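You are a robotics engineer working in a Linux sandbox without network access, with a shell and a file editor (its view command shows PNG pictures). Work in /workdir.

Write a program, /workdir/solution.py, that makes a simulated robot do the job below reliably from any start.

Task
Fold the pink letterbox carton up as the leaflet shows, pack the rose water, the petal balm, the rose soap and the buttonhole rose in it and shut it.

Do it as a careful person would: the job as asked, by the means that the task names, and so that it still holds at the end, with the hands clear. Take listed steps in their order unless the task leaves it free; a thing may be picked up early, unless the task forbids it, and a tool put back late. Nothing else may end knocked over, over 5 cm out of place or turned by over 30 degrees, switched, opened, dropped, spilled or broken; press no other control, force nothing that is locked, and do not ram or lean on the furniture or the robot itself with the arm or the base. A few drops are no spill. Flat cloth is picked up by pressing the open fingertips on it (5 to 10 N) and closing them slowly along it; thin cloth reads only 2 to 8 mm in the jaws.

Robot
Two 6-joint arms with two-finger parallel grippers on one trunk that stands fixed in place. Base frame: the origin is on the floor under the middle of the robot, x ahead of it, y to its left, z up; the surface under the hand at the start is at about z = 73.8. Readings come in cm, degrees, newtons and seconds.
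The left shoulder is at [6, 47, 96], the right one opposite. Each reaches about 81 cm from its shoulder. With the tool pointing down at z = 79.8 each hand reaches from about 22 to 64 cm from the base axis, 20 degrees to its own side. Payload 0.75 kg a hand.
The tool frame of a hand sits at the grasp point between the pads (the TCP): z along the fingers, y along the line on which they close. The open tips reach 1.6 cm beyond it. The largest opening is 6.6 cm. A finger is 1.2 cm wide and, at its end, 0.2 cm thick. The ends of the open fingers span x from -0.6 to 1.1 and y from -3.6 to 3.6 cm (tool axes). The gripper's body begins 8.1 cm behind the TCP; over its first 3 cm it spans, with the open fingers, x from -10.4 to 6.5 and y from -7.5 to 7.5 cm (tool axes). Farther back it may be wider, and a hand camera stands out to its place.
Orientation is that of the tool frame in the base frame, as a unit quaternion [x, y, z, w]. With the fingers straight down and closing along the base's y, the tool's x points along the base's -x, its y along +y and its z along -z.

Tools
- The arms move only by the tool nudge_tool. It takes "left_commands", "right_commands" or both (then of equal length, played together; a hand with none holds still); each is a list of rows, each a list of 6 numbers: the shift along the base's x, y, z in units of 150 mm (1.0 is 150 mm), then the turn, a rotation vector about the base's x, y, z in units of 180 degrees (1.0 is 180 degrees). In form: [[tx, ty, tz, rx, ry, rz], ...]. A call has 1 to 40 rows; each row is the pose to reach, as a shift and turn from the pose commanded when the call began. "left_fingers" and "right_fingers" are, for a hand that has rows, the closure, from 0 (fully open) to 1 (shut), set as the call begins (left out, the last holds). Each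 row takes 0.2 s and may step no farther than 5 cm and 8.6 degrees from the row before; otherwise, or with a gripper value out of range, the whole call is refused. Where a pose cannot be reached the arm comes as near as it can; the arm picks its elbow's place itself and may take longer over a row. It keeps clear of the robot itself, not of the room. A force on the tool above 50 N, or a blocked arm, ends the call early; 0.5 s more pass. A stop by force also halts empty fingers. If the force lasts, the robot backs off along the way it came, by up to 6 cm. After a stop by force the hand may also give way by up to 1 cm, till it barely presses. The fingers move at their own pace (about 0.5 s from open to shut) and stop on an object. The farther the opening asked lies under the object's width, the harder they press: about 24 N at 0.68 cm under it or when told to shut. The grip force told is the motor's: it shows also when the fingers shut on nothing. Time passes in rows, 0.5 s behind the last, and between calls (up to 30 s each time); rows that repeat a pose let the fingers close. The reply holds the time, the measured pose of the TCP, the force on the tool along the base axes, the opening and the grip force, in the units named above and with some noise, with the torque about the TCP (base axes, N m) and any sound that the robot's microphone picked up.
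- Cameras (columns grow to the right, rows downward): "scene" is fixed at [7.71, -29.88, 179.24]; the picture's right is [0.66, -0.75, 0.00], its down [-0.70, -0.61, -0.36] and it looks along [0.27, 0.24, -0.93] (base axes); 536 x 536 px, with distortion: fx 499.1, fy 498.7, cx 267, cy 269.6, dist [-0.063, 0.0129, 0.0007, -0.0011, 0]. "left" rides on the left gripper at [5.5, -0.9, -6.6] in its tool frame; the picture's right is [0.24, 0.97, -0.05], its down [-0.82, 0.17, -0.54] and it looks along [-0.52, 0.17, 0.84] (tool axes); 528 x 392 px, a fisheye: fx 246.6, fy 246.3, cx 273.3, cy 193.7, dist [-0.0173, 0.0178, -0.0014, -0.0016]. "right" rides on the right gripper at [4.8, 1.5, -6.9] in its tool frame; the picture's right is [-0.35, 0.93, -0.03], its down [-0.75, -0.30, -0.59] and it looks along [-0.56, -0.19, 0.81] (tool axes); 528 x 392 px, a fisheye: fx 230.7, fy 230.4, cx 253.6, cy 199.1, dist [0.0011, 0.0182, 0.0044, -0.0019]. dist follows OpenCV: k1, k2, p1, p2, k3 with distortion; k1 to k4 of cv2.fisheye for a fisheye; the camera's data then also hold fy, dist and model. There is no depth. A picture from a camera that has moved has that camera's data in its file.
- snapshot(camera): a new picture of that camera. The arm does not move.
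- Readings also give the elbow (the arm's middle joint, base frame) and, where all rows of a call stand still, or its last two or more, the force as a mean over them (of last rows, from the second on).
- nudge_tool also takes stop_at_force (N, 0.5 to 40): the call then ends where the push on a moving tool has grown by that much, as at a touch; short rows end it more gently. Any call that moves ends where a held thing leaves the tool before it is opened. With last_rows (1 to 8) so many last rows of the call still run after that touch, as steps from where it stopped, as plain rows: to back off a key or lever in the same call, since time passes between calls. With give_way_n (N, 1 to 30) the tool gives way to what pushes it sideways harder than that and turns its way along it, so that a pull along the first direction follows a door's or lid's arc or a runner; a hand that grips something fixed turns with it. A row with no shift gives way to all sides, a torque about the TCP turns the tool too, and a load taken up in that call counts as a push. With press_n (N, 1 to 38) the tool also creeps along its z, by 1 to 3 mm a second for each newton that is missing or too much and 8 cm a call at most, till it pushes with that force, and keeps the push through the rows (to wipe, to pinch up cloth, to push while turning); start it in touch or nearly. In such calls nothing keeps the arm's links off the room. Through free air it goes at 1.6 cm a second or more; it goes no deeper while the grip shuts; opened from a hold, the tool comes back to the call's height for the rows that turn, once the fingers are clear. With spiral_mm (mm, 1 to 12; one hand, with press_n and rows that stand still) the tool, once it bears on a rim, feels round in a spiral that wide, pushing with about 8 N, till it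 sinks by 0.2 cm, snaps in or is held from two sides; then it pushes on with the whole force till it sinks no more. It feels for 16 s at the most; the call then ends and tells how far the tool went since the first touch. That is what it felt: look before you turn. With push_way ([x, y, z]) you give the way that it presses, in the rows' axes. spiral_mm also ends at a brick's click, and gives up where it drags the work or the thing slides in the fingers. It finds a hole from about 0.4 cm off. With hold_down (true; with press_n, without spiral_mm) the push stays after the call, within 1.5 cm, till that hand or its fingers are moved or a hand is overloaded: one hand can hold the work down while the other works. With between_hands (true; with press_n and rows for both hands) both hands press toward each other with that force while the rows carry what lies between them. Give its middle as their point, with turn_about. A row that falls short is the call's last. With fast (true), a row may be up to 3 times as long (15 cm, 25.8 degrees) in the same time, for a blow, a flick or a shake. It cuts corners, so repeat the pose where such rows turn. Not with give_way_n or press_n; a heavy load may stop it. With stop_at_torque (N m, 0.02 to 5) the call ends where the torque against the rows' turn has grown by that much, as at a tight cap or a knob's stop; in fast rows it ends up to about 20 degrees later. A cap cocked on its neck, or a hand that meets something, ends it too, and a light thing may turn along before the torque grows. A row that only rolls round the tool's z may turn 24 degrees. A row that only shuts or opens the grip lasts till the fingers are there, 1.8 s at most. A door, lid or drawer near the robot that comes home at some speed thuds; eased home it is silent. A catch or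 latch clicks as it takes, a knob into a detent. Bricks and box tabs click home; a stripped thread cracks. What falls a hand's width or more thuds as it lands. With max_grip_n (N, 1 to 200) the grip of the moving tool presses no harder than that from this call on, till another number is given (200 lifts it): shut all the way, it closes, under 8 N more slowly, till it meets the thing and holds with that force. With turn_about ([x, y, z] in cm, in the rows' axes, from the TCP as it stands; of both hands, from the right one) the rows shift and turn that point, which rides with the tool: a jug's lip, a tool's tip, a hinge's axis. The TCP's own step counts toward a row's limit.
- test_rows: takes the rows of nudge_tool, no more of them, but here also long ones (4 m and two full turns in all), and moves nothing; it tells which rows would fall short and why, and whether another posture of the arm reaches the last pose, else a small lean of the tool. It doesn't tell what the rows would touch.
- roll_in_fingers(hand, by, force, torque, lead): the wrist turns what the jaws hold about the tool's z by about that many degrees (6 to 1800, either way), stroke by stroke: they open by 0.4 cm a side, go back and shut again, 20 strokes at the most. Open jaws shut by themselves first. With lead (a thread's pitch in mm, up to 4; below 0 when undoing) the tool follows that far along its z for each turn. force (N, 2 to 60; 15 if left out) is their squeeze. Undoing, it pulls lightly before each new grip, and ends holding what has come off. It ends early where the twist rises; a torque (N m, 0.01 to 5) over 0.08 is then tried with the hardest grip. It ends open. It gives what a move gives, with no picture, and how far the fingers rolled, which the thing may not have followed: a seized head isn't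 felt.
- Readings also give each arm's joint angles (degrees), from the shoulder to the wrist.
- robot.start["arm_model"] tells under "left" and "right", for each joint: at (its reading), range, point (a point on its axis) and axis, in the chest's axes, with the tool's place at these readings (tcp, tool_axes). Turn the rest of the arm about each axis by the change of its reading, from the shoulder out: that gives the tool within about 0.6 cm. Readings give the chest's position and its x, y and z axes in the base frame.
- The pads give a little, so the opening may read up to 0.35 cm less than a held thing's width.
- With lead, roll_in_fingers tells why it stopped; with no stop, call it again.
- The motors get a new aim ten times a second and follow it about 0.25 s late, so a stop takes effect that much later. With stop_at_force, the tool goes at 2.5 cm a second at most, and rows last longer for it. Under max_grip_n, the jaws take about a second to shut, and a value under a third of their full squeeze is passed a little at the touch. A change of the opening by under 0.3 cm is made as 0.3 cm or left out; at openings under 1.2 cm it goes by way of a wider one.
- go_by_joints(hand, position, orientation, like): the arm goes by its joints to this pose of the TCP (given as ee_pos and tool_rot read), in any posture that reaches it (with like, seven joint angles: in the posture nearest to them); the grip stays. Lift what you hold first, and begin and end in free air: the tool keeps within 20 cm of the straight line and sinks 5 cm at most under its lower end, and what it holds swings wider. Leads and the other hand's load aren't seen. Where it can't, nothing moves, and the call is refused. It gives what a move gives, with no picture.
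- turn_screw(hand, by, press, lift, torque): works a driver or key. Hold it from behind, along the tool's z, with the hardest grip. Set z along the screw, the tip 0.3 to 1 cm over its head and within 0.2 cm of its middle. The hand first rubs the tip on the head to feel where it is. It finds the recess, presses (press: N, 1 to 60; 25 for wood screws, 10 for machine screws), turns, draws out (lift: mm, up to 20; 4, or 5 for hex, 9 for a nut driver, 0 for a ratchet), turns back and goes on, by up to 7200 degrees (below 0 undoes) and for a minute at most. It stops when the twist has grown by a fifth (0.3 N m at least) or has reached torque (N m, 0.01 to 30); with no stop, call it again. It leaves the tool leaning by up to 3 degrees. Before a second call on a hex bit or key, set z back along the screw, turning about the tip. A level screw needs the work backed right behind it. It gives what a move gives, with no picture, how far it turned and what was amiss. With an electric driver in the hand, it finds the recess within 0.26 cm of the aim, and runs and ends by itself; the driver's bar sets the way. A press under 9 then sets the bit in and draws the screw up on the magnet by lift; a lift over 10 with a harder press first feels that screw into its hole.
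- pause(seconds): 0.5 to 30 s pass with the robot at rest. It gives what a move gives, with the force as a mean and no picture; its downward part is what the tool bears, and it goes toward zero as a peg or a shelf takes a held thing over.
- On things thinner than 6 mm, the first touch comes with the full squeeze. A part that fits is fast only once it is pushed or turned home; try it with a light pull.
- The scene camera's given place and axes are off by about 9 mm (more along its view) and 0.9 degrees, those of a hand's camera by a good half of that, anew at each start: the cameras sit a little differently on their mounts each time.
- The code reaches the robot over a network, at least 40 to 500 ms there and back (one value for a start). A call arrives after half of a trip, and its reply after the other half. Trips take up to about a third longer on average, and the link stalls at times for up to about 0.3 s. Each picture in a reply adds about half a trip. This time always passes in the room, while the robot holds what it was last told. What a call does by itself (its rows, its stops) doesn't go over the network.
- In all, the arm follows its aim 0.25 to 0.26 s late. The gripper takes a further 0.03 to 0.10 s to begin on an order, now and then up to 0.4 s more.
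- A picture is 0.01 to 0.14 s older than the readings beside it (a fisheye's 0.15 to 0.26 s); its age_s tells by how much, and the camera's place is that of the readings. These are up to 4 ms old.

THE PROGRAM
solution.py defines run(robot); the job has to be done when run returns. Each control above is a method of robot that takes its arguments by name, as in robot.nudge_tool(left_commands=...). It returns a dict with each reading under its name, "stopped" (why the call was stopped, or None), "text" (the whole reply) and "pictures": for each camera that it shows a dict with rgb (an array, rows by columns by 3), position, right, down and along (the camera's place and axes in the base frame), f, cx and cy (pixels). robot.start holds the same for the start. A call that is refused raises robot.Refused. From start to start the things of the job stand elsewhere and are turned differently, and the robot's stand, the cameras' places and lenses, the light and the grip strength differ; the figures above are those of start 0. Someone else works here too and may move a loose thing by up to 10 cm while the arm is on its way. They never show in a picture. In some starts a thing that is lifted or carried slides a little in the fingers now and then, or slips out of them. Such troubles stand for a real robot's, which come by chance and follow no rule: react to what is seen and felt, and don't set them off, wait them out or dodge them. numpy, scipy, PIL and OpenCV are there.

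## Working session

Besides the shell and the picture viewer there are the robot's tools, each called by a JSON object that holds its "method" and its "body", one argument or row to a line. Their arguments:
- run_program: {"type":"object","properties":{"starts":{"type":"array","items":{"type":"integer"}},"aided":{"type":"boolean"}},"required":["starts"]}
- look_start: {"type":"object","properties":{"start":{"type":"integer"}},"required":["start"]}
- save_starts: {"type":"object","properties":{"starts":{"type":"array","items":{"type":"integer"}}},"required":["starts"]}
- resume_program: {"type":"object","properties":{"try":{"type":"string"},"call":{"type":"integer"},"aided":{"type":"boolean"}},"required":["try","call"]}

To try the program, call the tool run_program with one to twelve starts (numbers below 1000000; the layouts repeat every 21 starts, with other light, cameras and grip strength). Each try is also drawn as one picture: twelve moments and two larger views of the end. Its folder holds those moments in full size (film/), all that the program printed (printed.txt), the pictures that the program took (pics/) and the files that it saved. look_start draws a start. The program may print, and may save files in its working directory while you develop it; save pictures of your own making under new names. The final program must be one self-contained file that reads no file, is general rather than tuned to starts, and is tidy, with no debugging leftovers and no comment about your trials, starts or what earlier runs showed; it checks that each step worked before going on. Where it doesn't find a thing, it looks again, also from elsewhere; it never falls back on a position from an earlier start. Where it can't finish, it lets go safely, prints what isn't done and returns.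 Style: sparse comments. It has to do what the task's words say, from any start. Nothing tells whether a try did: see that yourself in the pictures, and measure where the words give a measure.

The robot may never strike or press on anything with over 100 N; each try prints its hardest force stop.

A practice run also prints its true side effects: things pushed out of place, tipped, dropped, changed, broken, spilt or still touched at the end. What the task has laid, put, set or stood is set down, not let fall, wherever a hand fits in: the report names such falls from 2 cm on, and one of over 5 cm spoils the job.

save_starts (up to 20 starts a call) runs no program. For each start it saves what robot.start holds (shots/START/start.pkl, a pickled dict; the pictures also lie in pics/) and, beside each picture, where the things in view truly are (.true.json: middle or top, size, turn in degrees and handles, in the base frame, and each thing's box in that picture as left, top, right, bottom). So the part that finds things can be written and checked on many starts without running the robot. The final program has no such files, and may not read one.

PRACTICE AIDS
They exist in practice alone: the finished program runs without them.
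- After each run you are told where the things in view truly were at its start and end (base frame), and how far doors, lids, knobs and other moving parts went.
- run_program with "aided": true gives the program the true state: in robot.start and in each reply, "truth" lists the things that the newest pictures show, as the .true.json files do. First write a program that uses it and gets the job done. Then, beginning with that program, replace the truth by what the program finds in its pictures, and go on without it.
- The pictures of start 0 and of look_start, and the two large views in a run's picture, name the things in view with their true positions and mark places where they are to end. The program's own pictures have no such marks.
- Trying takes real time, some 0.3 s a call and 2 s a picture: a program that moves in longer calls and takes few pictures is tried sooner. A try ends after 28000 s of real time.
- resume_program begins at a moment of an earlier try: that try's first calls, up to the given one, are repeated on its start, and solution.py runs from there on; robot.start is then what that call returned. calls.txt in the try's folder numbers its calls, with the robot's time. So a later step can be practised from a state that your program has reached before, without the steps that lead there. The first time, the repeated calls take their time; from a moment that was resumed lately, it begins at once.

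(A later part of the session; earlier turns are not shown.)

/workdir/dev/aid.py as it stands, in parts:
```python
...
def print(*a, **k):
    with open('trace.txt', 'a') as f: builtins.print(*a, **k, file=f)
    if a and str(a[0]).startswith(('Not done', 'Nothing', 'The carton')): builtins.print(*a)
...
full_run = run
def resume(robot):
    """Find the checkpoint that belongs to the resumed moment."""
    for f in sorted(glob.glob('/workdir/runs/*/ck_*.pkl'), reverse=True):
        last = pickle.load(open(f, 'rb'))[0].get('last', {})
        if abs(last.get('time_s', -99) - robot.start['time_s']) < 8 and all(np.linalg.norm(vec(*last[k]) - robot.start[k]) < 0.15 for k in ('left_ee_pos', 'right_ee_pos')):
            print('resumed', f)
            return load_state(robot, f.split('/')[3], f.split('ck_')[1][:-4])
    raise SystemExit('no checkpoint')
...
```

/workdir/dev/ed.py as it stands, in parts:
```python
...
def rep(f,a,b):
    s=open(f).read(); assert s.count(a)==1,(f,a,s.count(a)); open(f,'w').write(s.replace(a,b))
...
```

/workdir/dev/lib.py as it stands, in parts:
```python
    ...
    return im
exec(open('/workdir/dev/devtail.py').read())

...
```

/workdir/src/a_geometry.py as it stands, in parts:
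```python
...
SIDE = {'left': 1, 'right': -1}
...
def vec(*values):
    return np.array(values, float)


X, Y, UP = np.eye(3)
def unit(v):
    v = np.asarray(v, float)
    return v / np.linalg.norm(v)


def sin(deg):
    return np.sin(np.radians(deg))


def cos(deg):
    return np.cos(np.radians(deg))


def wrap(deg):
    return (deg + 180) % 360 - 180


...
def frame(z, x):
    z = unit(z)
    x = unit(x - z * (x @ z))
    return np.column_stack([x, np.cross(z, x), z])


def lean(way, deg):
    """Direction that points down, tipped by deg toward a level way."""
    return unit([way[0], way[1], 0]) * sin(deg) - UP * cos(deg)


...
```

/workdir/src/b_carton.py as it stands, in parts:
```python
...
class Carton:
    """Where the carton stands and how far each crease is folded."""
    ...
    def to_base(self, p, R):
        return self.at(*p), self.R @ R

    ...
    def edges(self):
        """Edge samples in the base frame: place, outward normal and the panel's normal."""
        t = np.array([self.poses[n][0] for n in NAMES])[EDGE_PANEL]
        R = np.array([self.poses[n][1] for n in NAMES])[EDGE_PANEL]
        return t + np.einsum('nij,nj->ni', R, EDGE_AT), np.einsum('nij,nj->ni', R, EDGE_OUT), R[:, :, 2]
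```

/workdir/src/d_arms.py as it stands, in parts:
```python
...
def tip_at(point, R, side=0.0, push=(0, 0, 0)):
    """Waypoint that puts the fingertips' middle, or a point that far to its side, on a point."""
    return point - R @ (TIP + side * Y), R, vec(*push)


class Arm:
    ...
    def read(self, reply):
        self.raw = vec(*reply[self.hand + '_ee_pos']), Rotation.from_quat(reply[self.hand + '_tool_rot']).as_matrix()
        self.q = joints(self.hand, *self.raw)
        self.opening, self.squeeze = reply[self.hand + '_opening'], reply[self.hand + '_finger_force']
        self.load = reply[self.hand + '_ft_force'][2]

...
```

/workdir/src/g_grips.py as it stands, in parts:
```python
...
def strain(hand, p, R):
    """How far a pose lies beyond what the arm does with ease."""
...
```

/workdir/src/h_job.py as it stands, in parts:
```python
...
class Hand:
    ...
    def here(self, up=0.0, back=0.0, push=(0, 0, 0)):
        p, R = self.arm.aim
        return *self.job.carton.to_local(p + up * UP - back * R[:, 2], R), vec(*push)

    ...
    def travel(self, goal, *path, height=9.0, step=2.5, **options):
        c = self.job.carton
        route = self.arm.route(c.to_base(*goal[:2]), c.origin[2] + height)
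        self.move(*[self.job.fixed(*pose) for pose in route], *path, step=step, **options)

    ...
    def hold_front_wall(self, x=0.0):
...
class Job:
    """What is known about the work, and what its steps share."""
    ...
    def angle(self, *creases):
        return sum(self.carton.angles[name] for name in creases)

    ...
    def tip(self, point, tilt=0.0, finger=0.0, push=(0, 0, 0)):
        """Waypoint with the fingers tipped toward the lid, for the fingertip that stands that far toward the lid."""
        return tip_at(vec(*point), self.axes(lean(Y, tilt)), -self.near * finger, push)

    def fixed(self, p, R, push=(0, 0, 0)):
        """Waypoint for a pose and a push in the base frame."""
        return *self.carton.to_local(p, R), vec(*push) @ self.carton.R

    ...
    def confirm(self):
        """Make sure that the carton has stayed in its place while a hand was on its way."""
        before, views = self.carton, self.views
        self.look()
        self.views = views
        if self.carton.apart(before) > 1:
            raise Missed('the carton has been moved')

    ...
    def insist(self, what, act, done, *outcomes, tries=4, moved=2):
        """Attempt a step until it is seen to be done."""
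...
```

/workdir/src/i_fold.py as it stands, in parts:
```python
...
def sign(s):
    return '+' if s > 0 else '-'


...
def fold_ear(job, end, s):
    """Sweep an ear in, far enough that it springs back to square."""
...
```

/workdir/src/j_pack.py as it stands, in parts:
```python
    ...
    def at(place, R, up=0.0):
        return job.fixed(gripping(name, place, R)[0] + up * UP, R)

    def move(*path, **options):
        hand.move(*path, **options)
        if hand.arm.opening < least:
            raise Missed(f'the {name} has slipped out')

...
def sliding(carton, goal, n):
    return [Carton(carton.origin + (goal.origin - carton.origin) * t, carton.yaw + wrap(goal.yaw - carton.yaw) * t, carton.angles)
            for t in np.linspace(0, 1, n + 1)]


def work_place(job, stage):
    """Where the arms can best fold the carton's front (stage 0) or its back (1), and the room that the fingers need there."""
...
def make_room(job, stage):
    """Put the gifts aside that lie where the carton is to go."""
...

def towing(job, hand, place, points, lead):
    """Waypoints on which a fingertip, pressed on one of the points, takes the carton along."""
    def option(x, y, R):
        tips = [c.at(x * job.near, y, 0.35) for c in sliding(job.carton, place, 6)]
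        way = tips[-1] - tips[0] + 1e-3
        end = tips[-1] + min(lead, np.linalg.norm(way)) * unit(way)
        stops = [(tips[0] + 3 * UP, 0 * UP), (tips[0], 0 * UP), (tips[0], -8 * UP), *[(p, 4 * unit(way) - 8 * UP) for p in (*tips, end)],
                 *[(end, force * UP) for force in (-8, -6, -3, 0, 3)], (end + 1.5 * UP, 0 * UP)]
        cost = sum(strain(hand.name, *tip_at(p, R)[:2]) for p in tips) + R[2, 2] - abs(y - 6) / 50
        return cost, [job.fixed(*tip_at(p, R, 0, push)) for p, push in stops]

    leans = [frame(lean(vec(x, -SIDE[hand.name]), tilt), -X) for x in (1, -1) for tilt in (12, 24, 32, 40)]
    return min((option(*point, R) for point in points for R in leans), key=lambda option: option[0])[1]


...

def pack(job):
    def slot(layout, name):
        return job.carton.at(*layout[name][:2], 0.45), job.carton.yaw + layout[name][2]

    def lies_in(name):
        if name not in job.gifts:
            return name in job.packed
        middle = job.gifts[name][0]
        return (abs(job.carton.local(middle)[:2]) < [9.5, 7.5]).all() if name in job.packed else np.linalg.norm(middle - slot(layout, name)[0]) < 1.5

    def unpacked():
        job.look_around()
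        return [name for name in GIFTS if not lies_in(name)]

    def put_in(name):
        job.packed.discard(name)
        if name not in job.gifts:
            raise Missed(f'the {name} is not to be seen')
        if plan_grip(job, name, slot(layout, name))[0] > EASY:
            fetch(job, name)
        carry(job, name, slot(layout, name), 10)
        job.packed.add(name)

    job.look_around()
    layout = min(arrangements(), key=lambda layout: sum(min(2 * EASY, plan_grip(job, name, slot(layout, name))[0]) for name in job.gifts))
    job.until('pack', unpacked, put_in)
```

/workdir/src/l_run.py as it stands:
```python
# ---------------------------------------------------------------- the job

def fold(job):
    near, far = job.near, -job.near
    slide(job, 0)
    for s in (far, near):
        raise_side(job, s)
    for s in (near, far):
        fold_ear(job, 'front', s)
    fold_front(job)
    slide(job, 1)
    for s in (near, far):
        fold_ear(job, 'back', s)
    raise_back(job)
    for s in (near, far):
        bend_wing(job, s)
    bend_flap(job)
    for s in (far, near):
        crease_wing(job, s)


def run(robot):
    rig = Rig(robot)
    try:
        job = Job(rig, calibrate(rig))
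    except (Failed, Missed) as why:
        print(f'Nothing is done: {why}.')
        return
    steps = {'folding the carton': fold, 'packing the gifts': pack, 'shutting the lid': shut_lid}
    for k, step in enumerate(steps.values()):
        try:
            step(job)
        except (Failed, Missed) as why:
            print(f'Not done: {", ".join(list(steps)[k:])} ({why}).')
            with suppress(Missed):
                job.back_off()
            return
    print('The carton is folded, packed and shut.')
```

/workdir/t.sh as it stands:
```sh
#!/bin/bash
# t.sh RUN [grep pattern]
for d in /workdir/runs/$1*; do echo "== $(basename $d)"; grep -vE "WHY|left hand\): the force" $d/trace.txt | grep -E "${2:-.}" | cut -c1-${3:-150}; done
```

```bash
cd /workdir && cat src/i_fold.py src/k_shut.py; cat dev/exp.py; cat build.sh
```

```text
# ---------------------------------------------------------------- folding

FRONT_SHUT = {'front': 89.5, 'top': 85, 'inner': 94}
FRONT_SPRUNG = {'front': 51, 'top': 50, 'inner': 55}


def sign(s):
    return '+' if s > 0 else '-'


def facing(normal, toward):
    """Tool axes with the jaws closing along the normal."""
    z = unit(toward - normal * (toward @ normal))
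    return np.column_stack([np.cross(normal, z), normal, z])


def pry(job, hand, edge, way, force, arc, attempt):
    """Catch an edge that lies on the table with one pad and lift it along an arc of (rise, advance, tilt)."""
    def pad(advance, rise=0.0, tilt=10, push=(0, 0, 0)):
        return job.tip(edge + advance * w + rise * UP, way * tilt, -2.97 * way, push)

    w, gap, force = way * Y, 0.6 + 0.3 * attempt, force * (1 + attempt / 3)
    across = np.cross(UP, unit((edge - job.carton.local(shoulder(hand.name))) * [1, 1, 0]))
    across *= 2 * np.sign(across @ w)
    hand.travel(pad(-gap, 2), pad(-gap, 1), jaws=5.94)
    free = hand.arm.lag[2]
    hand.move(pad(-gap), pad(-gap, -0.4, push=-8 * UP), step=0.4)
    edge = edge + np.clip(hand.arm.lag[2] - 0.4 - free, -1, 0.1) * UP
    print('  level', (hand.arm.lag[2] - 0.4).round(2), free.round(2), hand.arm.load)  # dev
    hand.move(pad(-gap, 1), pad(-gap), pad(-gap, push=-3 * UP), pad(-gap, push=3 * w - 3 * UP), pad(0, push=3 * w - 3 * UP),
              pad(0, push=max(4, force) * w - 2 * UP + across), step=0.4, braced=True)
    hand.move(*[pad(0, push=force * w - UP + across)] * 2, *[pad(d, h, tilt, force * w + across) for h, d, tilt in arc],
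              step=arc[-1][0] / 17, rest=8, jaws=0, grip=force + 1.5)
    return pad


def hold_blank(job):
    job.rear.hold_down((0, 6, 0), frame(lean(-Y, 35), Y))


def hold_tray(job):
    job.fore.hold_down((0, 0, 0), job.axes(lean(vec(-0.4 * job.near, 1, 0), 22)))


def behind_side(job, s, a, r=4.5, inward=0, down=0, yaw=0):
    """Waypoint with the open jaws astride a side that stands at an angle, and the outer pad on it."""
    wall = 'side' + sign(s)
    p = FLAT.folded({wall: a}).on(wall, (10.15 + r) * s, -6.2, -HALF) + 0.6 * sin(yaw) * s * X
    R = facing(-job.near * s * rot(UP, s * yaw) @ X, lean(Y, 18 - yaw / 8 + (s != job.near) * max(0, 70 - a) / 8))
    return tip_at(p, R, -2.64 * job.near, (-inward * s, 0, -down))


def raise_side(job, s):
    """Break a side's crease by its ear, then fold it far enough over that it springs back to upright."""
    hand, wall, ear, behind = job.fore, 'side' + sign(s), 'front ear' + sign(s), partial(behind_side, job, s)

    def by_ear(a, force=0):
        shape = FLAT.folded({wall: a, ear: 72})
        p = shape.on(ear, 13.8 * s, -11.4)
        R = facing(-job.near * shape.poses[ear][1][:, 2], rot(Y, -0.45 * s * a) @ lean(Y, 18))
        return tip_at(p, R, 0, force * unit(np.cross(-s * Y, p - 10.15 * s * X)))

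    def start(attempt):
        hold_blank(job)
        if job.angle(ear) < 20:
            pad = pry(job, hand, vec(12.6 * s, -13.8, 0), 1, 2, ((1.04, 0.09, 10), (1.85, 0.29, 16), (2.63, 0.61, 23), (3.18, 0.91, 28)), attempt)
            hand.move(pad(-1, 3, 28), jaws=5.94, braced=True)
        else:
            hand.travel(job.tip((12.6 * s, -14.8, 3), 28, -2.97), jaws=5.94)
        hand.move(*[job.tip((12.6 * s, y, 1.1), 28, -2.97) for y in (-14.8, -12.8)], by_ear(0))
        hand.pinch(grip=14)
        hand.move(*[by_ear(a, 5) for a in (3, 10, 20, 30)], *[by_ear(a, 4) for a in (40, 50, 65)], step=0.6, rest=8, braced=True)
        hand.move(by_ear(45), braced=True)
        hand.let_go(1.7, hand.here(back=4), hand.here(back=4, up=4))

    def overfold(attempt):
        hold_blank(job)
        now = job.angle(wall)
        hand.travel(behind(now - 14, 5.8), height=10, step=1.5, jaws=5.3)
        hand.move(*[behind(a, r, 3) for a, r in ((15, 4.5), (35, 4.3), (50, 4), (70, 3.5)) if a > now - 25], behind(86, 3, 3), braced=True)
        if job.angle(ear) > 0:
            hand.move(*[behind(88, 3, 3, yaw=yaw) for yaw in (30, 55, 76)], rest=3, braced=True)
            hand.move(*[behind(88, 3, 3, yaw=yaw) for yaw in (55, 30)], braced=True)
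        end = 158 + 4 * attempt
        hand.move(behind(90, 4.5, 3), behind(110, 4.5, 4, 2), behind(125, 4.5, 5, 5), behind(142, 4.5, 5, 11), behind(end, 4.5, 5, 18),
                  step=0.6, braced=True)
        short = hand.arm.lag[2]
        hand.move(behind(end, 4.5, 5, 18 + np.clip(12 * short, -6, 12)), rest=22, braced=True)
        print('  side', short.round(2), (hand.arm.pose[0][2] - hand.arm.aim[0][2]).round(2), hand.arm.load, tr())  # dev
        hand.move(*[behind(a) for a in (140, 120, 100, 80, 65)], braced=True)
        hand.move(hand.here(up=7), step=2)

    job.insist('lift a side', start, lambda: job.angle(wall) > 15, {wall: 28, ear: 40})
    job.insist('stand a side up', overfold, lambda: job.angle(wall) > 84, {wall: 91, ear: -30, 'back ear' + sign(s): -38})


def fold_ear(job, end, s):
    """Sweep an ear in, far enough that it springs back to square."""
    wall, ear = 'side' + sign(s), f'{end} ear' + sign(s)
    hand, k, hold = (job.fore, -1, lambda: hold_blank(job)) if end == 'front' else (job.rear, 1, lambda: press_front_wall(job))

    def behind(a):
        yaw = np.clip(0.75 * a, -10, 97)
        R = frame(lean(-k * Y, 8 + max(a, 0) / 11), vec(-s * sin(yaw), k * cos(yaw), 0))
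        return tip_at(FLAT.folded({wall: 88, ear: a}).on(ear, 11.2 * s, 12.1 * k, -0.25), R, 1.5 * k * s)

    def sweep(attempt):
        hold()
        start = min(job.angle(ear) - 20, 55)
        hand.travel(behind(start), jaws=3)
        hand.move(*[behind(a) for a in (0, 25, 50, 70, 90, 110, 130, 153 + 7 * k + 5 * attempt) if a > start], rest=20)
        hand.move(*[behind(a) for a in (120, 95, 72)], step=1.5)
        if end == 'front':
            # The sweep leans the side out, which would lift the ear's tip into the inner wall's way.
            hand.travel(behind_side(job, s, 70, 5.8), height=9, step=2, jaws=5.3)
            hand.move(*[behind_side(job, s, a, 4.2, push) for a, push in ((72, 0), (100, 3), (100, 3), (72, 0))], braced=True)
        hand.move(hand.here(up=9), step=2)

    job.insist(f'fold a {end} ear in', sweep, lambda: job.angle(ear) > 78 + 4 * k, {ear: 86} | ({wall: 88} if end == 'front' else {}))


def fold_front(job):
    """Raise the front wall and roll its top and inner wall in over the ears until the tabs click into their slots."""
    hand, rear, x, locked = job.fore, job.rear, -6.8 * job.near, []

    def curled(a, t):
        return FLAT.folded({'front': a, 'top': t / 2, 'inner': t / 2})

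    def by_end(a, t):
        shape = curled(a, t)
        return tip_at(shape.on('inner', 0, -17.6), job.axes(shape.poses['inner'][1][:, 1]))

    def behind(a, t, off=0):
        return job.tip(curled(a, t).on('inner', x, -16.5, -0.2) - off * Y, 48, 1.8)

    def astride(a, height, tilt, down=0, off=0, jaws=3.6):
        """Waypoint with the outer fingertip on the front wall, while the other one bears on the inner wall."""
        return job.tip(curled(a, 0).on('front', x, -8.15 - height, -HALF) - off * Y, tilt, -jaws / 2, vec(0, down / 3, -down))

    def over_top(y, height, down=0):
        """The back of the lower finger lies level here; a fingertip would wedge itself into the crease."""
        return job.tip((-x, y, height), -70, 0, vec(0, down / 6, -down))

    def start(attempt):
        hold_blank(job)
        if job.angle('front', 'top', 'inner') < 15:
            pad = pry(job, hand, vec(0, -19.3, 0), 1, 7, ((1, 0.05, 10), (2, 0.3, 10), (2.9, 0.7, 10), (3.5, 1.2, 10), (3.9, 2, 14)), attempt)
            hand.move(pad(-1, 3, 30), jaws=5.94, braced=True)
        else:
            hand.travel(job.tip((0, -20.3, 3), 30, -2.97), jaws=5.94)
        hand.move(*[job.tip((0, y, 0.75), 35, -2.97) for y in (-20.3, -18.5)], by_end(2, 50), step=0.7)
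        hand.pinch(grip=20)
        hand.move(by_end(30, 40), by_end(50, 40), by_end(70, 35), by_end(85, 25), step=0.6, rest=5)
        hand.move(by_end(65, 45), by_end(45, 65), by_end(42, 45))
        hand.let_go(3, hand.here(back=4.5))

    def roll():
        hold_blank(job)
        now, curl = job.angle('front') - 3, job.angle('top', 'inner')
        if curl < 70:
            hand.travel(behind(now, curl, off=5), height=12, jaws=3.6)
            hand.move(behind(now, curl), behind(60, 30), behind(80, 40), astride(90, 4.6, 48, 2), step=0.7, braced=True)
        else:
            hand.travel(astride(now, 6.5, 60, off=2.5), height=12, jaws=3.6)
            hand.move(astride(now, 4.2, 60), astride(70, 4, 50, 1), step=0.7, braced=True)
        hand.move(astride(90, 3.8, 35, 5), astride(90, 3.2, 15, 6), astride(90, 2.6, 0, 6), step=0.5, braced=True)
        hand.move(astride(90, 2.2, -8, 5, off=0.45, jaws=2.9), other=[rear.here(push=-12 * UP)], step=0.5, jaws=2.9)
        for tilt in (6, 10, 14):
            # As the hand tips back, the inner pad lifts the tabs over the bottom.
            hand.move(hand.here(), job.tip((x, -7.6, 1.7), -7), job.tip((x, -7.9, 2), tilt), job.tip((x, -7.8, 2)), step=0.3, rest=2, jaws=0)
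            if 0.6 < hand.arm.opening < 1.25:
                return
        raise Missed('the inner wall does not go in')

    def lock(attempt):
        job.rig.heard = ''
        if front_stands(job):
            hand.hold_front_wall(x)
        else:
            roll()
        hand.holds = 'wall'
        rear.release()
        rear.travel(over_top(2, 8), over_top(-9.3, 7.3), height=10, step=2, jaws=0)
        hand.ease_grip(6)
        rear.move(over_top(-9.3, 6.3), over_top(-9.3, 5.8, 28), other=[hand.here(), hand.here(push=-12 * UP)], step=0.4)
        for _ in range(6):
            # Between the pads the tabs only creep into their slots; once they are in, they snap home as the jaws open.
            if 'click' not in job.rig.heard:
                job.rig.call('pause', seconds=4)
        hand.release()
        rear.move(over_top(-9.3, 6), over_top(-9.3, 7.5), over_top(0, 9), over_top(0, 13), step=1.5)
        locked.append('click' in job.rig.heard or len(locked) > 1)

    job.insist('lift the front wall', start, lambda: job.angle('front') > 22, {'front': 38, 'top': 18, 'inner': 14})
    job.insist('lock the front wall', lock, lambda: front_stands(job) and any(locked[-1:]), FRONT_SHUT, FRONT_SPRUNG, tries=6)
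    job.carton = job.carton.folded({name + s: 90 for name in ('side', 'front ear') for s in '+-'})


def front_stands(job):
    return job.angle('front') > 82 and job.angle('top', 'inner') > 165


def press_front_wall(job):
    job.fore.hold_front_wall()
    job.fore.move(job.fore.here(push=-12 * UP))


def by_flap(job, back, lid, flap, along=2.7, x=0.0, lift=0.0):
    """Waypoint with the jaws on the flap; the lid's angle counts from the table."""
    shape = FLAT.folded({'back': back, 'lid': lid - back, 'flap': flap})
    return tip_at(shape.on('flap', x * job.near, 28.7 + along), job.axes(-shape.poses['flap'][1][:, 1]), 0, lift * UP)


def take_flap(job, x=0.0):
    now = job.angle('back'), job.angle('back', 'lid'), job.angle('flap')
    job.rear.travel(by_flap(job, *now, 8, x), by_flap(job, *now, x=x), height=12, step=2, jaws=5.5)
    job.rear.pinch()


def raise_back(job):
    """Pull the back wall up by the lid, which breaks the creases of both."""
    hand, x = job.rear, -4 * job.near

    def pull(attempt):
        hold_tray(job)
        if job.angle('back', 'lid', 'flap') > 40:
            take_flap(job, 6)
        else:
            if job.angle('back', 'lid') < 4:
                arc = [(h, h * h / 38, max(10, 3.5 * h - 21)) for h in (1, 2, 4, 6, 8, 10, 12, 14)]
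                pad = pry(job, hand, vec(x, 33.2, 0), -1, 3, arc, attempt)
                hand.move(*[hand.here()] * 3, pad(-5.3, 16.2, 28), pad(-1, 1, 35), jaws=5.94, braced=True)
            else:
                hand.travel(job.tip((x, 34.2, 1), -35, 2.97), height=14, jaws=5.94)
            hand.move(job.tip((x, 31.7, 1), -40, 2.97), by_flap(job, 0, 20, 25, x=-4), by_flap(job, 0, 35, 10, x=-4), by_flap(job, 0, 50, 0, x=6))
            hand.pinch()
        hand.move(by_flap(job, 0, 70, 0, x=6), by_flap(job, 0, 88, 0, x=6))
        hand.move(*[by_flap(job, a, 88, 0, x=6, lift=6 * cos(a)) for a in (10, 30, 50)], by_flap(job, 70, 100, -12, x=6, lift=5),
                  by_flap(job, 86, 108, -22, x=6, lift=8), step=0.6, rest=10)
        hand.move(by_flap(job, 60, 90, 0, x=6), by_flap(job, 48, 70, 0, x=6), by_flap(job, 45, 60, 0, x=6), step=1.5)
        hand.let_go(OPEN, hand.here(back=5))

    job.insist('raise the back wall', pull, lambda: job.angle('back') > 20, {'back': 37, 'lid': 23, 'flap': 0})


def bend_wing(job, s):
    """Pinch a wing of the raised lid and roll it in."""
    hand, wing = job.rear, 'wing' + sign(s)

    def on_wing(a, r=3.1, back=0):
        t, R = FLAT.folded(job.carton.angles).poses['lid']
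        out, tilt = vec(s * cos(a), 0, sin(a)), 6 + a / 10
        return tip_at(t + R @ (vec(9.7 * s, 25.1 + back, 0) + r * out), R @ frame(-cos(tilt) * Y - sin(tilt) * out, s * job.near * out))

    def roll(attempt):
        hold_tray(job)
        now = job.angle(wing)
        hand.travel(on_wing(now, 3.6, 8), on_wing(now, 3.6, 5), on_wing(now), height=22, step=2, jaws=OPEN)
        hand.pinch()
        hand.move(*[on_wing(a) for a in range(25, 126, 25) if a > now], rest=10)
        hand.move(on_wing(100), on_wing(75))
        hand.move(on_wing(75), on_wing(70, 3.6, 8), step=2.5, jaws=2)

    job.insist('bend a wing in', roll, lambda: job.angle(wing) > 50, {wing: 68, 'back': 37, 'lid': 23})


def bend_flap(job):
    """Fold the flap in while laying the lid back. The flap stays springy, for that is what keeps the lid shut."""
    hand = job.rear

    def fold(attempt):
        hold_tray(job)
        take_flap(job)
        lowering = [by_flap(job, *shape) for shape in ((18, 38, 18), (3, 15, 45)) if shape[1] < job.angle('back', 'lid')]
        hand.move(*lowering, by_flap(job, 0, 3, 75), by_flap(job, 0, 1, 100), by_flap(job, 0, 1, 122 + 4 * attempt), rest=15)
        hand.move(by_flap(job, 0, 1, 100), by_flap(job, 0, 2, 75))
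        hand.let_go(3, by_flap(job, 0, 2, 75, 11))

    job.insist('bend the flap in', fold, lambda: job.angle('flap') > 56 and job.angle('back', 'lid') < 28, {'back': 1, 'lid': 8, 'flap': 66})


def crease_wing(job, s):
    """Press a wing over on to the lying lid, so that it springs back to square."""
    hand, wing = job.rear, 'wing' + sign(s)

    def outside(out, height, down=0.0, above=0.0):
        R = frame(lean(s * X, np.degrees(np.arcsin((height - 0.6) / 6))), Y)
        return tip_at(vec((9.7 + out) * s, 22.5, HALF + height + above), R, 3 * np.sign(s * R[0, 1]), -down * UP)

    def behind(a, down=0.0):
        return outside(3.2 * cos(a), 3.2 * sin(a) + 0.2, down)

    def press(attempt):
        hold_tray(job)
        hand.travel(outside(3.3, 3, above=7), outside(3.3, 3), step=1.5, jaws=6)
        hand.move(*[behind(a) for a in (70, 90, 110, 130, 150)], behind(170, 3 + 6 * attempt), step=0.7, rest=20)
        hand.move(behind(140), behind(110), behind(85), outside(1, 3, above=9), step=1.5)

    job.insist('crease a wing', press, lambda: job.angle(wing) > 84, {wing: 93, 'lid': 5})


# ---------------------------------------------------------------- shutting the lid

def raise_lid(job):
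    """Lift the lid by its flap, scoop the shut fingers under it and push the back wall up."""
    hand = job.rear

    def under_lid(a, r):
        return job.tip((0, 13.45 + r * cos(a), 0.4 + r * sin(a)), -48)

    def behind_wall(a, tilt, force=0):
        return job.tip(FLAT.folded({'back': a}).on('back', 0, 12.35, -0.3), -tilt, 0, -force * Y)

    def lift(attempt):
        job.fore.hold_front_wall()
        take_flap(job)
        hand.move(*[by_flap(job, 0, a, 54, x=3) for a in (25, 50, 70 + 4 * attempt)], step=1.5, rest=5)
        hand.move(by_flap(job, 0, 50, 58, x=3), by_flap(job, 0, 25, 85), step=1.5)
        hand.move(by_flap(job, 0, 22, 66), step=1.5)
        hand.let_go(3, by_flap(job, 0, 22, 66, 8))

    def scoop(attempt):
        job.fore.hold_front_wall()
        hand.travel(job.tip((0, 35, 10), -40), job.tip((0, 32, 2.5), -48), under_lid(8, 13), height=13, step=1.5, jaws=0)
        hand.move(under_lid(25, 13), under_lid(45, 12.5), under_lid(70, 10), under_lid(82, 6), job.tip((0, 15.3, 2), -48),
                  job.tip((0, 14.6, 0.25), -45), job.tip((0, 13, 0.25), -45))
        hand.move(behind_wall(20, 45, 1), behind_wall(45, 48, 1), behind_wall(72, 55, 2), behind_wall(86, 58, 2), step=0.6, rest=10, braced=True)
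        hand.move(behind_wall(60, 55), behind_wall(40, 55), job.tip((0, 17, 6), -65), step=1.2, braced=True)

    if job.angle('back', 'lid') < 14:
        job.insist('lift the lid', lift, lambda: job.angle('back', 'lid') > 11, {'back': 2, 'lid': 20, 'flap': 64})
    if job.angle('back') < 22:
        job.insist('push the back wall up', scoop, lambda: job.angle('back') > 22, {'back': 35, 'lid': 31})


def shut_lid(job):
    """The rear hand brings back wall and lid over with its open jaws; the fore hand tucks the flap in and presses the lid home."""
    fore, rear = job.fore, job.rear

    def at(y, z, tilt=50, down=0):
        return job.tip((0, y, z), tilt, 0, -down * UP)

    def behind(a, tilt, force=0):
        return job.tip(FLAT.folded({'back': a}).on('back', 0, 12.15, -0.3), -tilt, OPEN / 2, -force * Y)

    def on_flap(ajar, flap, force, along=3.7, off=0):
        shape = FLAT.folded({'back': 87, 'lid': 93 - ajar, 'flap': flap})
        return job.tip(shape.on('flap', 0, 28.7 + along, -0.35 - off), 50, 0, force * Y)

    def shut(attempt):
        raise_lid(job)
        fore.release()
        fore.travel(at(-11, 4), at(-8.6, 4), step=1.5, jaws=0)
        if attempt:
            rear.travel(at(24, 8, -70), height=12)
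        rear.move(*[at(16.5, 6.8, -74)] * 2, behind(48, 74), jaws=OPEN)
        rear.move(behind(70, 72, 1), behind(82, 62, 1), behind(84, 45, 1), behind(85, 32), step=0.6, braced=True)
        fore.move(at(-12, 5), at(-13, 10))
        job.look({'back': 86.5, 'lid': 70.5, 'flap': 64})
        ajar, flap = 180 - job.angle('back', 'lid'), job.angle('flap')
        if not 16 < ajar < 32:
            raise Missed('the lid does not come down')
        fore.move(on_flap(ajar, flap - 3, 0, off=1), on_flap(ajar, 80, 1), step=0.8)
        fore.move(on_flap(ajar, 95, 1.5), on_flap(23, 112, 2), other=[behind(86, 32, 1), behind(86, 31, 2)], step=0.5)
        fore.move(on_flap(18, 112, 2, 3.3), on_flap(13, 104, 2, 2.5), other=[behind(86, 26, 2), behind(87, 21, 2)], step=0.4)
        fore.move(at(-9, 7, 45), at(-9, 11, 45), at(-5.5, 11, 45), at(-5.8, 5.6, 45), at(-5.8, 5.6, 45, 1.5), step=0.8, rest=3)
        rear.move(behind(70, 30), at(18, 16, -30))
        fore.move(at(-6, 8, 45), at(-13, 15, 45))

    job.insist('shut the lid', shut, lambda: job.angle('back', 'lid') > 175 and job.angle('back') > 80,
               {'back': 88, 'lid': 92, 'flap': 87}, {'back': 50, 'lid': 52, 'flap': 45})


def run(robot):
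    t = robot.start['time_s']
    if t < 1: return full_run(robot)
    job = resume(robot)
    inner = Job.insist
    Job.insist = lambda self, *a, **k: inner(self, *a, **dict(k, tries=1))
    skip(job, 'lift the front wall')
    try: fold_front(job)
    except Failed: pass
#!/bin/bash
cd /workdir; cat src/*.py dev/devtail.py dev/aid.py dev/exp.py > solution.py; python3 -m py_compile solution.py
```

```bash
cd /workdir && python3 - <<'E'
import sys; sys.path.insert(0,'/workdir/dev')
from ed import *
print(open('dev/ed.py').read())
s=open('src/j_pack.py').read()
a,b=s.index('def towing('),s.index('def pack(')
s=s[:a]+'''def towing(job, hand, place, points):
    """Waypoints on which a fingertip takes the blank along by the best of some points, each with its edge's outward normal, if any."""
    def option(point, out, R):
        c, press = job.carton, 5 if out.any() else 8
        tips = [step.at(*(point + 0.45 * out)) for step in sliding(c, place, 6)]
        way, out = tips[-1] - tips[0] + 1e-3, c.R @ out
        start, end = tips[0] + out, tips[-1] + 0.2 * unit(way)
        stops = [(start + 3 * UP, 0 * UP), (start, 0 * UP), (start, -UP), (tips[0], -out / 2 - UP), *[(p, unit(way) / 2 - UP) for p in (*tips, end)],
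                 *[(end, share * UP) for share in (-1, -0.75, -0.4, 0, 0.4)], (end + 0.6 * out + 1.5 * UP, 0 * UP)]
        cost = sum(strain(hand.name, *tip_at(p, R)[:2]) for p in tips) + R[2, 2] - abs(point[1] - 6) / 50 + way @ out
        return cost, [job.fixed(*tip_at(p, R, 0, press * push)) for p, push in stops]

    leans = [frame(lean(vec(x, -SIDE[hand.name]), tilt), -X) for x in (1, -1) for tilt in (12, 24, 32, 40)]
    return min((option(*point, R) for point in points for R in leans), key=lambda option: option[0])[1]


def slide(job, stage, stroke):
    """Make room for the carton at its place, and bring it there by as many strokes as it takes."""
    place = work_place(job, stage)[0]

    def there():
        return (abs(job.carton.origin - place.origin)[:2] < [0.8, 1.5]).all() and abs(wrap(job.carton.yaw - place.yaw)) < 2.5

    make_room(job, stage)
    if not there():
        job.insist('slide the carton into reach', partial(stroke, job, place), there, tries=16, moved=12)


def push_blank(job, place, attempt):
    """Slide the blank under a fingertip of each hand; if they have slipped on it, push it by its edges."""
    def on_face(*points):
        return [(vec(x * job.near, y, 0.35), 0 * UP) for x, y in points]

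    def on_edge(*points):
        return [(vec(s * x, y, 0.07), vec(s * cos(a), sin(a), 0)) for x, y, a in points for s in (1, -1)]

    if attempt % 4 == 0:
        points = on_face((0, -6), (-8, -5), (8, -5)), on_face((-4, 27), (-8, 25), (-8, 17), (-6, 14))
    else:
        points = (on_edge((0, -19.3, -90), (9.7, -17, 0), (12.6, -13.8, -90), (15.45, -4, 0)),
                  on_edge((0, 33.2, 90), (8.6, 31, 15), (12, 27.1, 69), (14.2, 22.5, 0), (14.8, 12.8, 27)))
    fore, rear = (towing(job, hand, place, spots) for hand, spots in zip((job.fore, job.rear), points))
    job.rear.travel(rear[0], step=4, height=12, jaws=0)
    job.fore.travel(fore[0], step=4, height=12, jaws=0)
    job.confirm()
    job.fore.move(*fore[1:], other=rear[1:])
    halfway, job.carton = sliding(job.carton, place, 2)[1:]
    job.fore.move(job.fore.here(up=8), job.tip((0, -17, 12), 10), other=[job.rear.here(up=10)], step=3)
    job.carton = halfway


def draw_tray(job, place, attempt):
    """Slide the carton by its front wall."""
    hand = job.fore
    hand.hold_front_wall()
    beyond = Carton(place.origin, place.yaw + min(attempt, 4) * np.sign(wrap(place.yaw - job.carton.yaw)))
    hand.move(*[job.fixed(*c.to_base(*hand.here()[:2])) for c in sliding(job.carton, beyond, 6)], step=0.6, rest=3)
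    job.carton = place


'''+s[b:]
open('src/j_pack.py','w').write(s)
rep('src/l_run.py','slide(job, 0)','slide(job, 0, push_blank)')
rep('src/l_run.py','slide(job, 1)','slide(job, 1, draw_tray)')
open('dev/exp.py','w').write('''def run(robot):
    t = robot.start['time_s']
    if t < 1: return full_run(robot)
    job = resume(robot)
    inner = Job.insist
    Job.insist = lambda self, *a, **k: inner(self, *a, **dict(k, tries=6))
    try: slide(job, 1, draw_tray) if job.angle('front') > 50 else slide(job, 0, push_blank)
    except Failed: pass
''')
E
./build.sh
for s in 120 118 115 122; do ls runs/098_start$s | grep ck_ | sed 's/ck_//;s/.pkl//' | sort -n | tr '\n' ' '; echo; done; ./t.sh 098_start122 'slide|lock' 100
```

```text
import os; os.chdir('/workdir')
def rep(f,a,b):
    s=open(f).read(); assert s.count(a)==1,(f,a,s.count(a)); open(f,'w').write(s.replace(a,b))
def between(f,a,b,new):
    s=open(f).read(); i=s.index(a); j=s.index(b,i); open(f,'w').write(s[:i]+new+s[j:])

46 67 
46 92 242 261 273 286 298 308 319 332 349 370 480 495 504 526 535 544 553 559 565 645 660 667 685 
46 78 188 207 219 232 244 254 265 278 295 300 340 355 364 386 395 404 413 419 425 495 510 517 535 
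46 78 98 117 129 142 154 164 175 188 227 232 282 297 306 328 337 346 355 361 367 443 458 465 483 
== 098_start122
164s slide the cart [88] c42.0,4.2 y172  a0.66 
181s slide the cart [98] c42.1,4.6 y178  a0.62 
491s lock the front [212] c42.3,4.9 y180 front=90 inner=108 fe-=90 fe+=90 top=70 a0.52 
514s lock the front [227] c42.3,5.0 y180 front=90 inner=85 top=94 a0.53 
546s slide the cart [242] c42.5,0.3 y176  a0.52 
563s slide the cart [252] c42.4,-0.3 y175  a0.52 
580s slide the cart [262] c42.3,-0.2 y174  a0.51 
598s slide the cart [272] c42.4,-0.1 y173  a0.52 
616s slide the cart [282] c42.5,-0.3 y173  a0.51 
```

```bash
cd /workdir && python3 - <<'E'
import sys; sys.path.insert(0,'/workdir/dev')
from ed import *
rep('src/j_pack.py','''    beyond = Carton(place.origin, place.yaw + min(attempt, 4) * np.sign(wrap(place.yaw - job.carton.yaw)))
''','')
rep('src/j_pack.py','sliding(job.carton, beyond, 6)','sliding(job.carton, place, 6)')
E
./build.sh
```

```text
(no output)
```

{"method": "resume_program", "body": {
  "try": "098_start120",
  "call": 67,
  "aided": true
}}

```text
start 120: the program ran to its end; ended at 173 s after 33 calls; force stops 0; side effects: none; picture: runs/099_start120/film.png
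truly, at the start (base frame, cm): pink letterbox carton middle [41.9, -0.3, 73.9], turned -159.0 degrees; rose water middle [38.0, 29.8, 75.0], turned -14.0 degrees; pink letterbox carton inside top [41.9, -0.4, 74.0], turned -159.0 degrees; petal balm middle [35.1, 39.8, 75.0], turned 62.0 degrees; rose soap middle [61.5, -33.2, 74.9], turned 167.0 degrees; buttonhole rose middle [48.0, -44.7, 76.7], turned -100.0 degrees; pink letterbox carton wall top middle [36.9, 12.6, 73.9], turned to -0.0 degrees (shut 90.0, open 0.0); pink letterbox carton front wall middle [38.0, 9.8, 73.9], turned to -0.0 degrees (shut 90.0, open 0.0); pink letterbox carton inner wall middle [35.9, 15.4, 73.9], turned to -0.0 degrees (shut 90.0, open 0.0); pink letterbox carton right back ear middle [33.8, -14.9, 73.9], turned to 0.0 degrees (shut 90.0, open 0.0); pink letterbox carton left front ear middle [50.0, 14.3, 73.9], turned to -0.0 degrees (shut 90.0, open 0.0); pink letterbox carton right lid wing middle [38.6, -24.5, 73.9], turned to 0.0 degrees (shut 90.0, open 0.0); pink letterbox carton back wall middle [45.7, -10.4, 73.9], turned to -0.0 degrees (shut 90.0, open 0.0); pink letterbox carton lid middle [49.4, -20.0, 73.9], turned to 0.0 degrees (shut 90.0, open 0.0); pink letterbox carton right front ear middle [26.1, 5.2, 73.9], turned to -0.0 degrees (shut 90.0, open 0.0); pink letterbox carton left side middle [53.8, 4.3, 73.9], turned to 0.0 degrees (shut 90.0, open 0.0)
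truly, at the end (base frame, cm): pink letterbox carton middle [41.4, 3.9, 73.9], turned 180.0 degrees; rose water middle [32.8, 29.4, 75.0], turned -13.0 degrees; pink letterbox carton inside top [41.4, 3.7, 74.0], turned 180.0 degrees; petal balm middle [35.1, 39.8, 75.0], turned 62.0 degrees; rose soap middle [61.5, -33.2, 74.9], turned 167.0 degrees; buttonhole rose middle [48.0, -44.7, 76.7], turned -100.0 degrees; pink letterbox carton inner wall middle [41.5, 20.6, 73.9], turned to 0.0 degrees (shut 90.0, open 0.0); pink letterbox carton lid flap middle [41.2, -27.1, 73.9], turned to -0.0 degrees (shut 90.0, open 0.0); pink letterbox carton wall top middle [41.5, 17.7, 73.9], turned to 0.0 degrees (shut 90.0, open 0.0); pink letterbox carton front wall middle [41.5, 14.7, 73.9], turned to -0.0 degrees (shut 90.0, open 0.0); pink letterbox carton lid middle [41.3, -17.3, 73.9], turned to 0.0 degrees (shut 90.0, open 0.0); pink letterbox carton left front ear middle [54.3, 14.6, 73.9], turned to 0.0 degrees (shut 90.0, open 0.0); pink letterbox carton right front ear middle [28.7, 14.7, 73.9], turned to 0.0 degrees (shut 90.0, open 0.0); pink letterbox carton left lid wing middle [53.0, -17.7, 73.9], turned to 0.1 degrees (shut 90.0, open 0.0); pink letterbox carton right lid wing middle [29.5, -17.5, 73.9], turned to 0.1 degrees (shut 90.0, open 0.0); pink letterbox carton left side middle [54.2, 3.8, 73.9], turned to -0.0 degrees (shut 90.0, open 0.0)
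truly, parts that move: pink letterbox carton wall top turns from 90 (shut) to 0 (open) degrees: -0 at the start, -0 to -0 on the way, 0 at the end; pink letterbox carton front wall turns from 90 (shut) to 0 (open) degrees: -0 at the start, -0 to -0 on the way, -0 at the end; pink letterbox carton inner wall turns from 90 (shut) to 0 (open) degrees: -0 at the start, -0 to -0 on the way, 0 at the end; pink letterbox carton right back ear turns from 90 (shut) to 0 (open) degrees: 0 at the start, 0 to 0 on the way, 0 at the end; pink letterbox carton left front ear turns from 90 (shut) to 0 (open) degrees: -0 at the start, -0 to -0 on the way, 0 at the end; pink letterbox carton right lid wing turns from 90 (shut) to 0 (open) degrees: 0 at the start, 0 to 0.1 on the way, 0.1 at the end; pink letterbox carton back wall turns from 90 (shut) to 0 (open) degrees: -0 at the start, -0 to -0 on the way, -0 at the end; pink letterbox carton lid turns from 90 (shut) to 0 (open) degrees: 0 at the start, 0 to 0 on the way, 0 at the end
```

```bash
cd /workdir; ./t.sh 099 '' 150
```

```text
== 099_start120
resumed /workdir/runs/098_start120/ck_67.pkl
137s slide the cart [80] c41.6,0.2 y-161  a0.73 
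156s slide the cart [90] c41.6,2.0 y178  a0.71 
172s slide the cart [100] c41.4,3.9 y180  a0.71 
```

```bash
cd /workdir && cat > dev/exp.py <<'E'
def run(robot):
    t = robot.start['time_s']
    if t < 1: return full_run(robot)
    job = resume(robot)
    inner = Job.insist
    Job.insist = lambda self, *a, **k: inner(self, *a, **dict(k, tries=6))
    try: slide(job, 1, draw_tray); fold_ear(job, 'back', job.near)
    except Failed: pass
E
./build.sh
```

```text
(no output)
```

{"method": "resume_program", "body": {
  "try": "098_start122",
  "call": 232,
  "aided": true
}}

```text
start 122: the program ran to its end; ended at 567 s after 22 calls; force stops 0; side effects: giftbox front is still touched; giftbox inner is still touched; picture: runs/100_start122/film.png
truly, at the start (base frame, cm): pink letterbox carton middle [41.4, -0.9, 75.0], turned 161.0 degrees; rose water middle [65.5, 27.5, 76.1], turned -113.0 degrees; pink letterbox carton inside top [41.3, -1.0, 75.2], turned 161.0 degrees; petal balm middle [44.8, 22.6, 76.1], turned -112.0 degrees; rose soap middle [29.9, -48.7, 76.0], turned -95.0 degrees; buttonhole rose middle [54.7, -30.8, 77.7], turned -64.0 degrees; pink letterbox carton right front ear middle [32.7, 13.4, 75.0], turned to -0.0 degrees (shut 90.0, open 0.0); pink letterbox carton right side middle [29.2, 3.2, 75.0], turned to 0.0 degrees (shut 90.0, open 0.0); pink letterbox carton front wall middle [44.9, 9.4, 75.0], turned to -0.0 degrees (shut 90.0, open 0.0); pink letterbox carton wall top middle [45.8, 12.2, 75.0], turned to -0.0 degrees (shut 90.0, open 0.0); pink letterbox carton inner wall middle [46.7, 15.0, 75.0], turned to -0.0 degrees (shut 90.0, open 0.0); pink letterbox carton right back ear middle [25.8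, -7.0, 75.0], turned to 0.0 degrees (shut 90.0, open 0.0); pink letterbox carton lid middle [34.6, -20.9, 75.0], turned to 0.0 degrees (shut 90.0, open 0.0); pink letterbox carton right lid wing middle [23.4, -17.5, 75.0], turned to 0.0 degrees (shut 90.0, open 0.0); pink letterbox carton back wall middle [37.9, -11.1, 75.0], turned to -0.0 degrees (shut 90.0, open 0.0); pink letterbox carton left front ear middle [57.0, 5.2, 75.0], turned to -0.0 degrees (shut 90.0, open 0.0)
truly, at the end (base frame, cm): pink letterbox carton middle [42.3, 0.0, 75.0], turned 170.0 degrees; rose water middle [65.5, 27.5, 76.1], turned -113.0 degrees; pink letterbox carton inside top [42.3, -0.2, 75.2], turned 170.0 degrees; petal balm middle [32.6, 30.0, 76.1], turned -72.0 degrees; rose soap middle [29.9, -48.7, 76.0], turned -95.0 degrees; buttonhole rose middle [53.7, -34.5, 77.7], turned -63.0 degrees; pink letterbox carton wall top middle [43.7, 7.7, 80.3], turned to 94.3 degrees (shut 90.0, open 0.0); pink letterbox carton front wall middle [43.7, 8.0, 77.7], turned to 90.0 degrees (shut 90.0, open 0.0); pink letterbox carton inner wall middle [43.6, 7.4, 77.6], turned to 86.2 degrees (shut 90.0, open 0.0); pink letterbox carton left front ear middle [50.8, 6.4, 77.7], turned to 89.6 degrees (shut 90.0, open 0.0); pink letterbox carton right back ear middle [33.8, -6.4, 77.7], turned to 89.7 degrees (shut 90.0, open 0.0); pink letterbox carton left side middle [52.3, -1.8, 77.7], turned to 90.0 degrees (shut 90.0, open 0.0); pink letterbox carton right side middle [32.3, 1.8, 77.7], turned to 89.7 degrees (shut 90.0, open 0.0); pink letterbox carton back wall middle [40.4, -10.7, 75.0], turned to -0.0 degrees (shut 90.0, open 0.0); pink letterbox carton lid middle [38.5, -20.8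, 75.0], turned to 0.0 degrees (shut 90.0, open 0.0); pink letterbox carton right lid wing middle [26.9, -19.1, 75.0], turned to 0.0 degrees (shut 90.0, open 0.0)
truly, parts that move: pink letterbox carton right front ear turns from 90 (shut) to 0 (open) degrees: -0 at the start, -68.3 to 148.4 on the way, 89.6 at the end; pink letterbox carton right side turns from 90 (shut) to 0 (open) degrees: 0 at the start, 0 to 159.4 on the way, 89.7 at the end; pink letterbox carton front wall turns from 90 (shut) to 0 (open) degrees: -0 at the start, -0 to 90.5 on the way, 90 at the end; pink letterbox carton wall top turns from 90 (shut) to 0 (open) degrees: -0 at the start, -0 to 97.6 on the way, 94.3 at the end; pink letterbox carton inner wall turns from 90 (shut) to 0 (open) degrees: -0 at the start, -0 to 110.7 on the way, 86.2 at the end; pink letterbox carton right back ear turns from 90 (shut) to 0 (open) degrees: 0 at the start, -73.3 to 156.8 on the way, 89.7 at the end; pink letterbox carton lid turns from 90 (shut) to 0 (open) degrees: 0 at the start, -0.2 to 0.1 on the way, 0 at the end; pink letterbox carton right lid wing turns from 90 (shut) to 0 (open) degrees: 0 at the start, 0 to 0.1 on the way, 0 at the end
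```

```bash
cd /workdir; ./t.sh 100 '' 150
```

```text
== 100_start122
resumed /workdir/runs/098_start122/ck_232.pkl
541s slide the cart [245] c42.4,-0.1 y171  a0.54 
567s fold a back ea [254] c42.3,0.0 y170 be+=90 a0.42 
```

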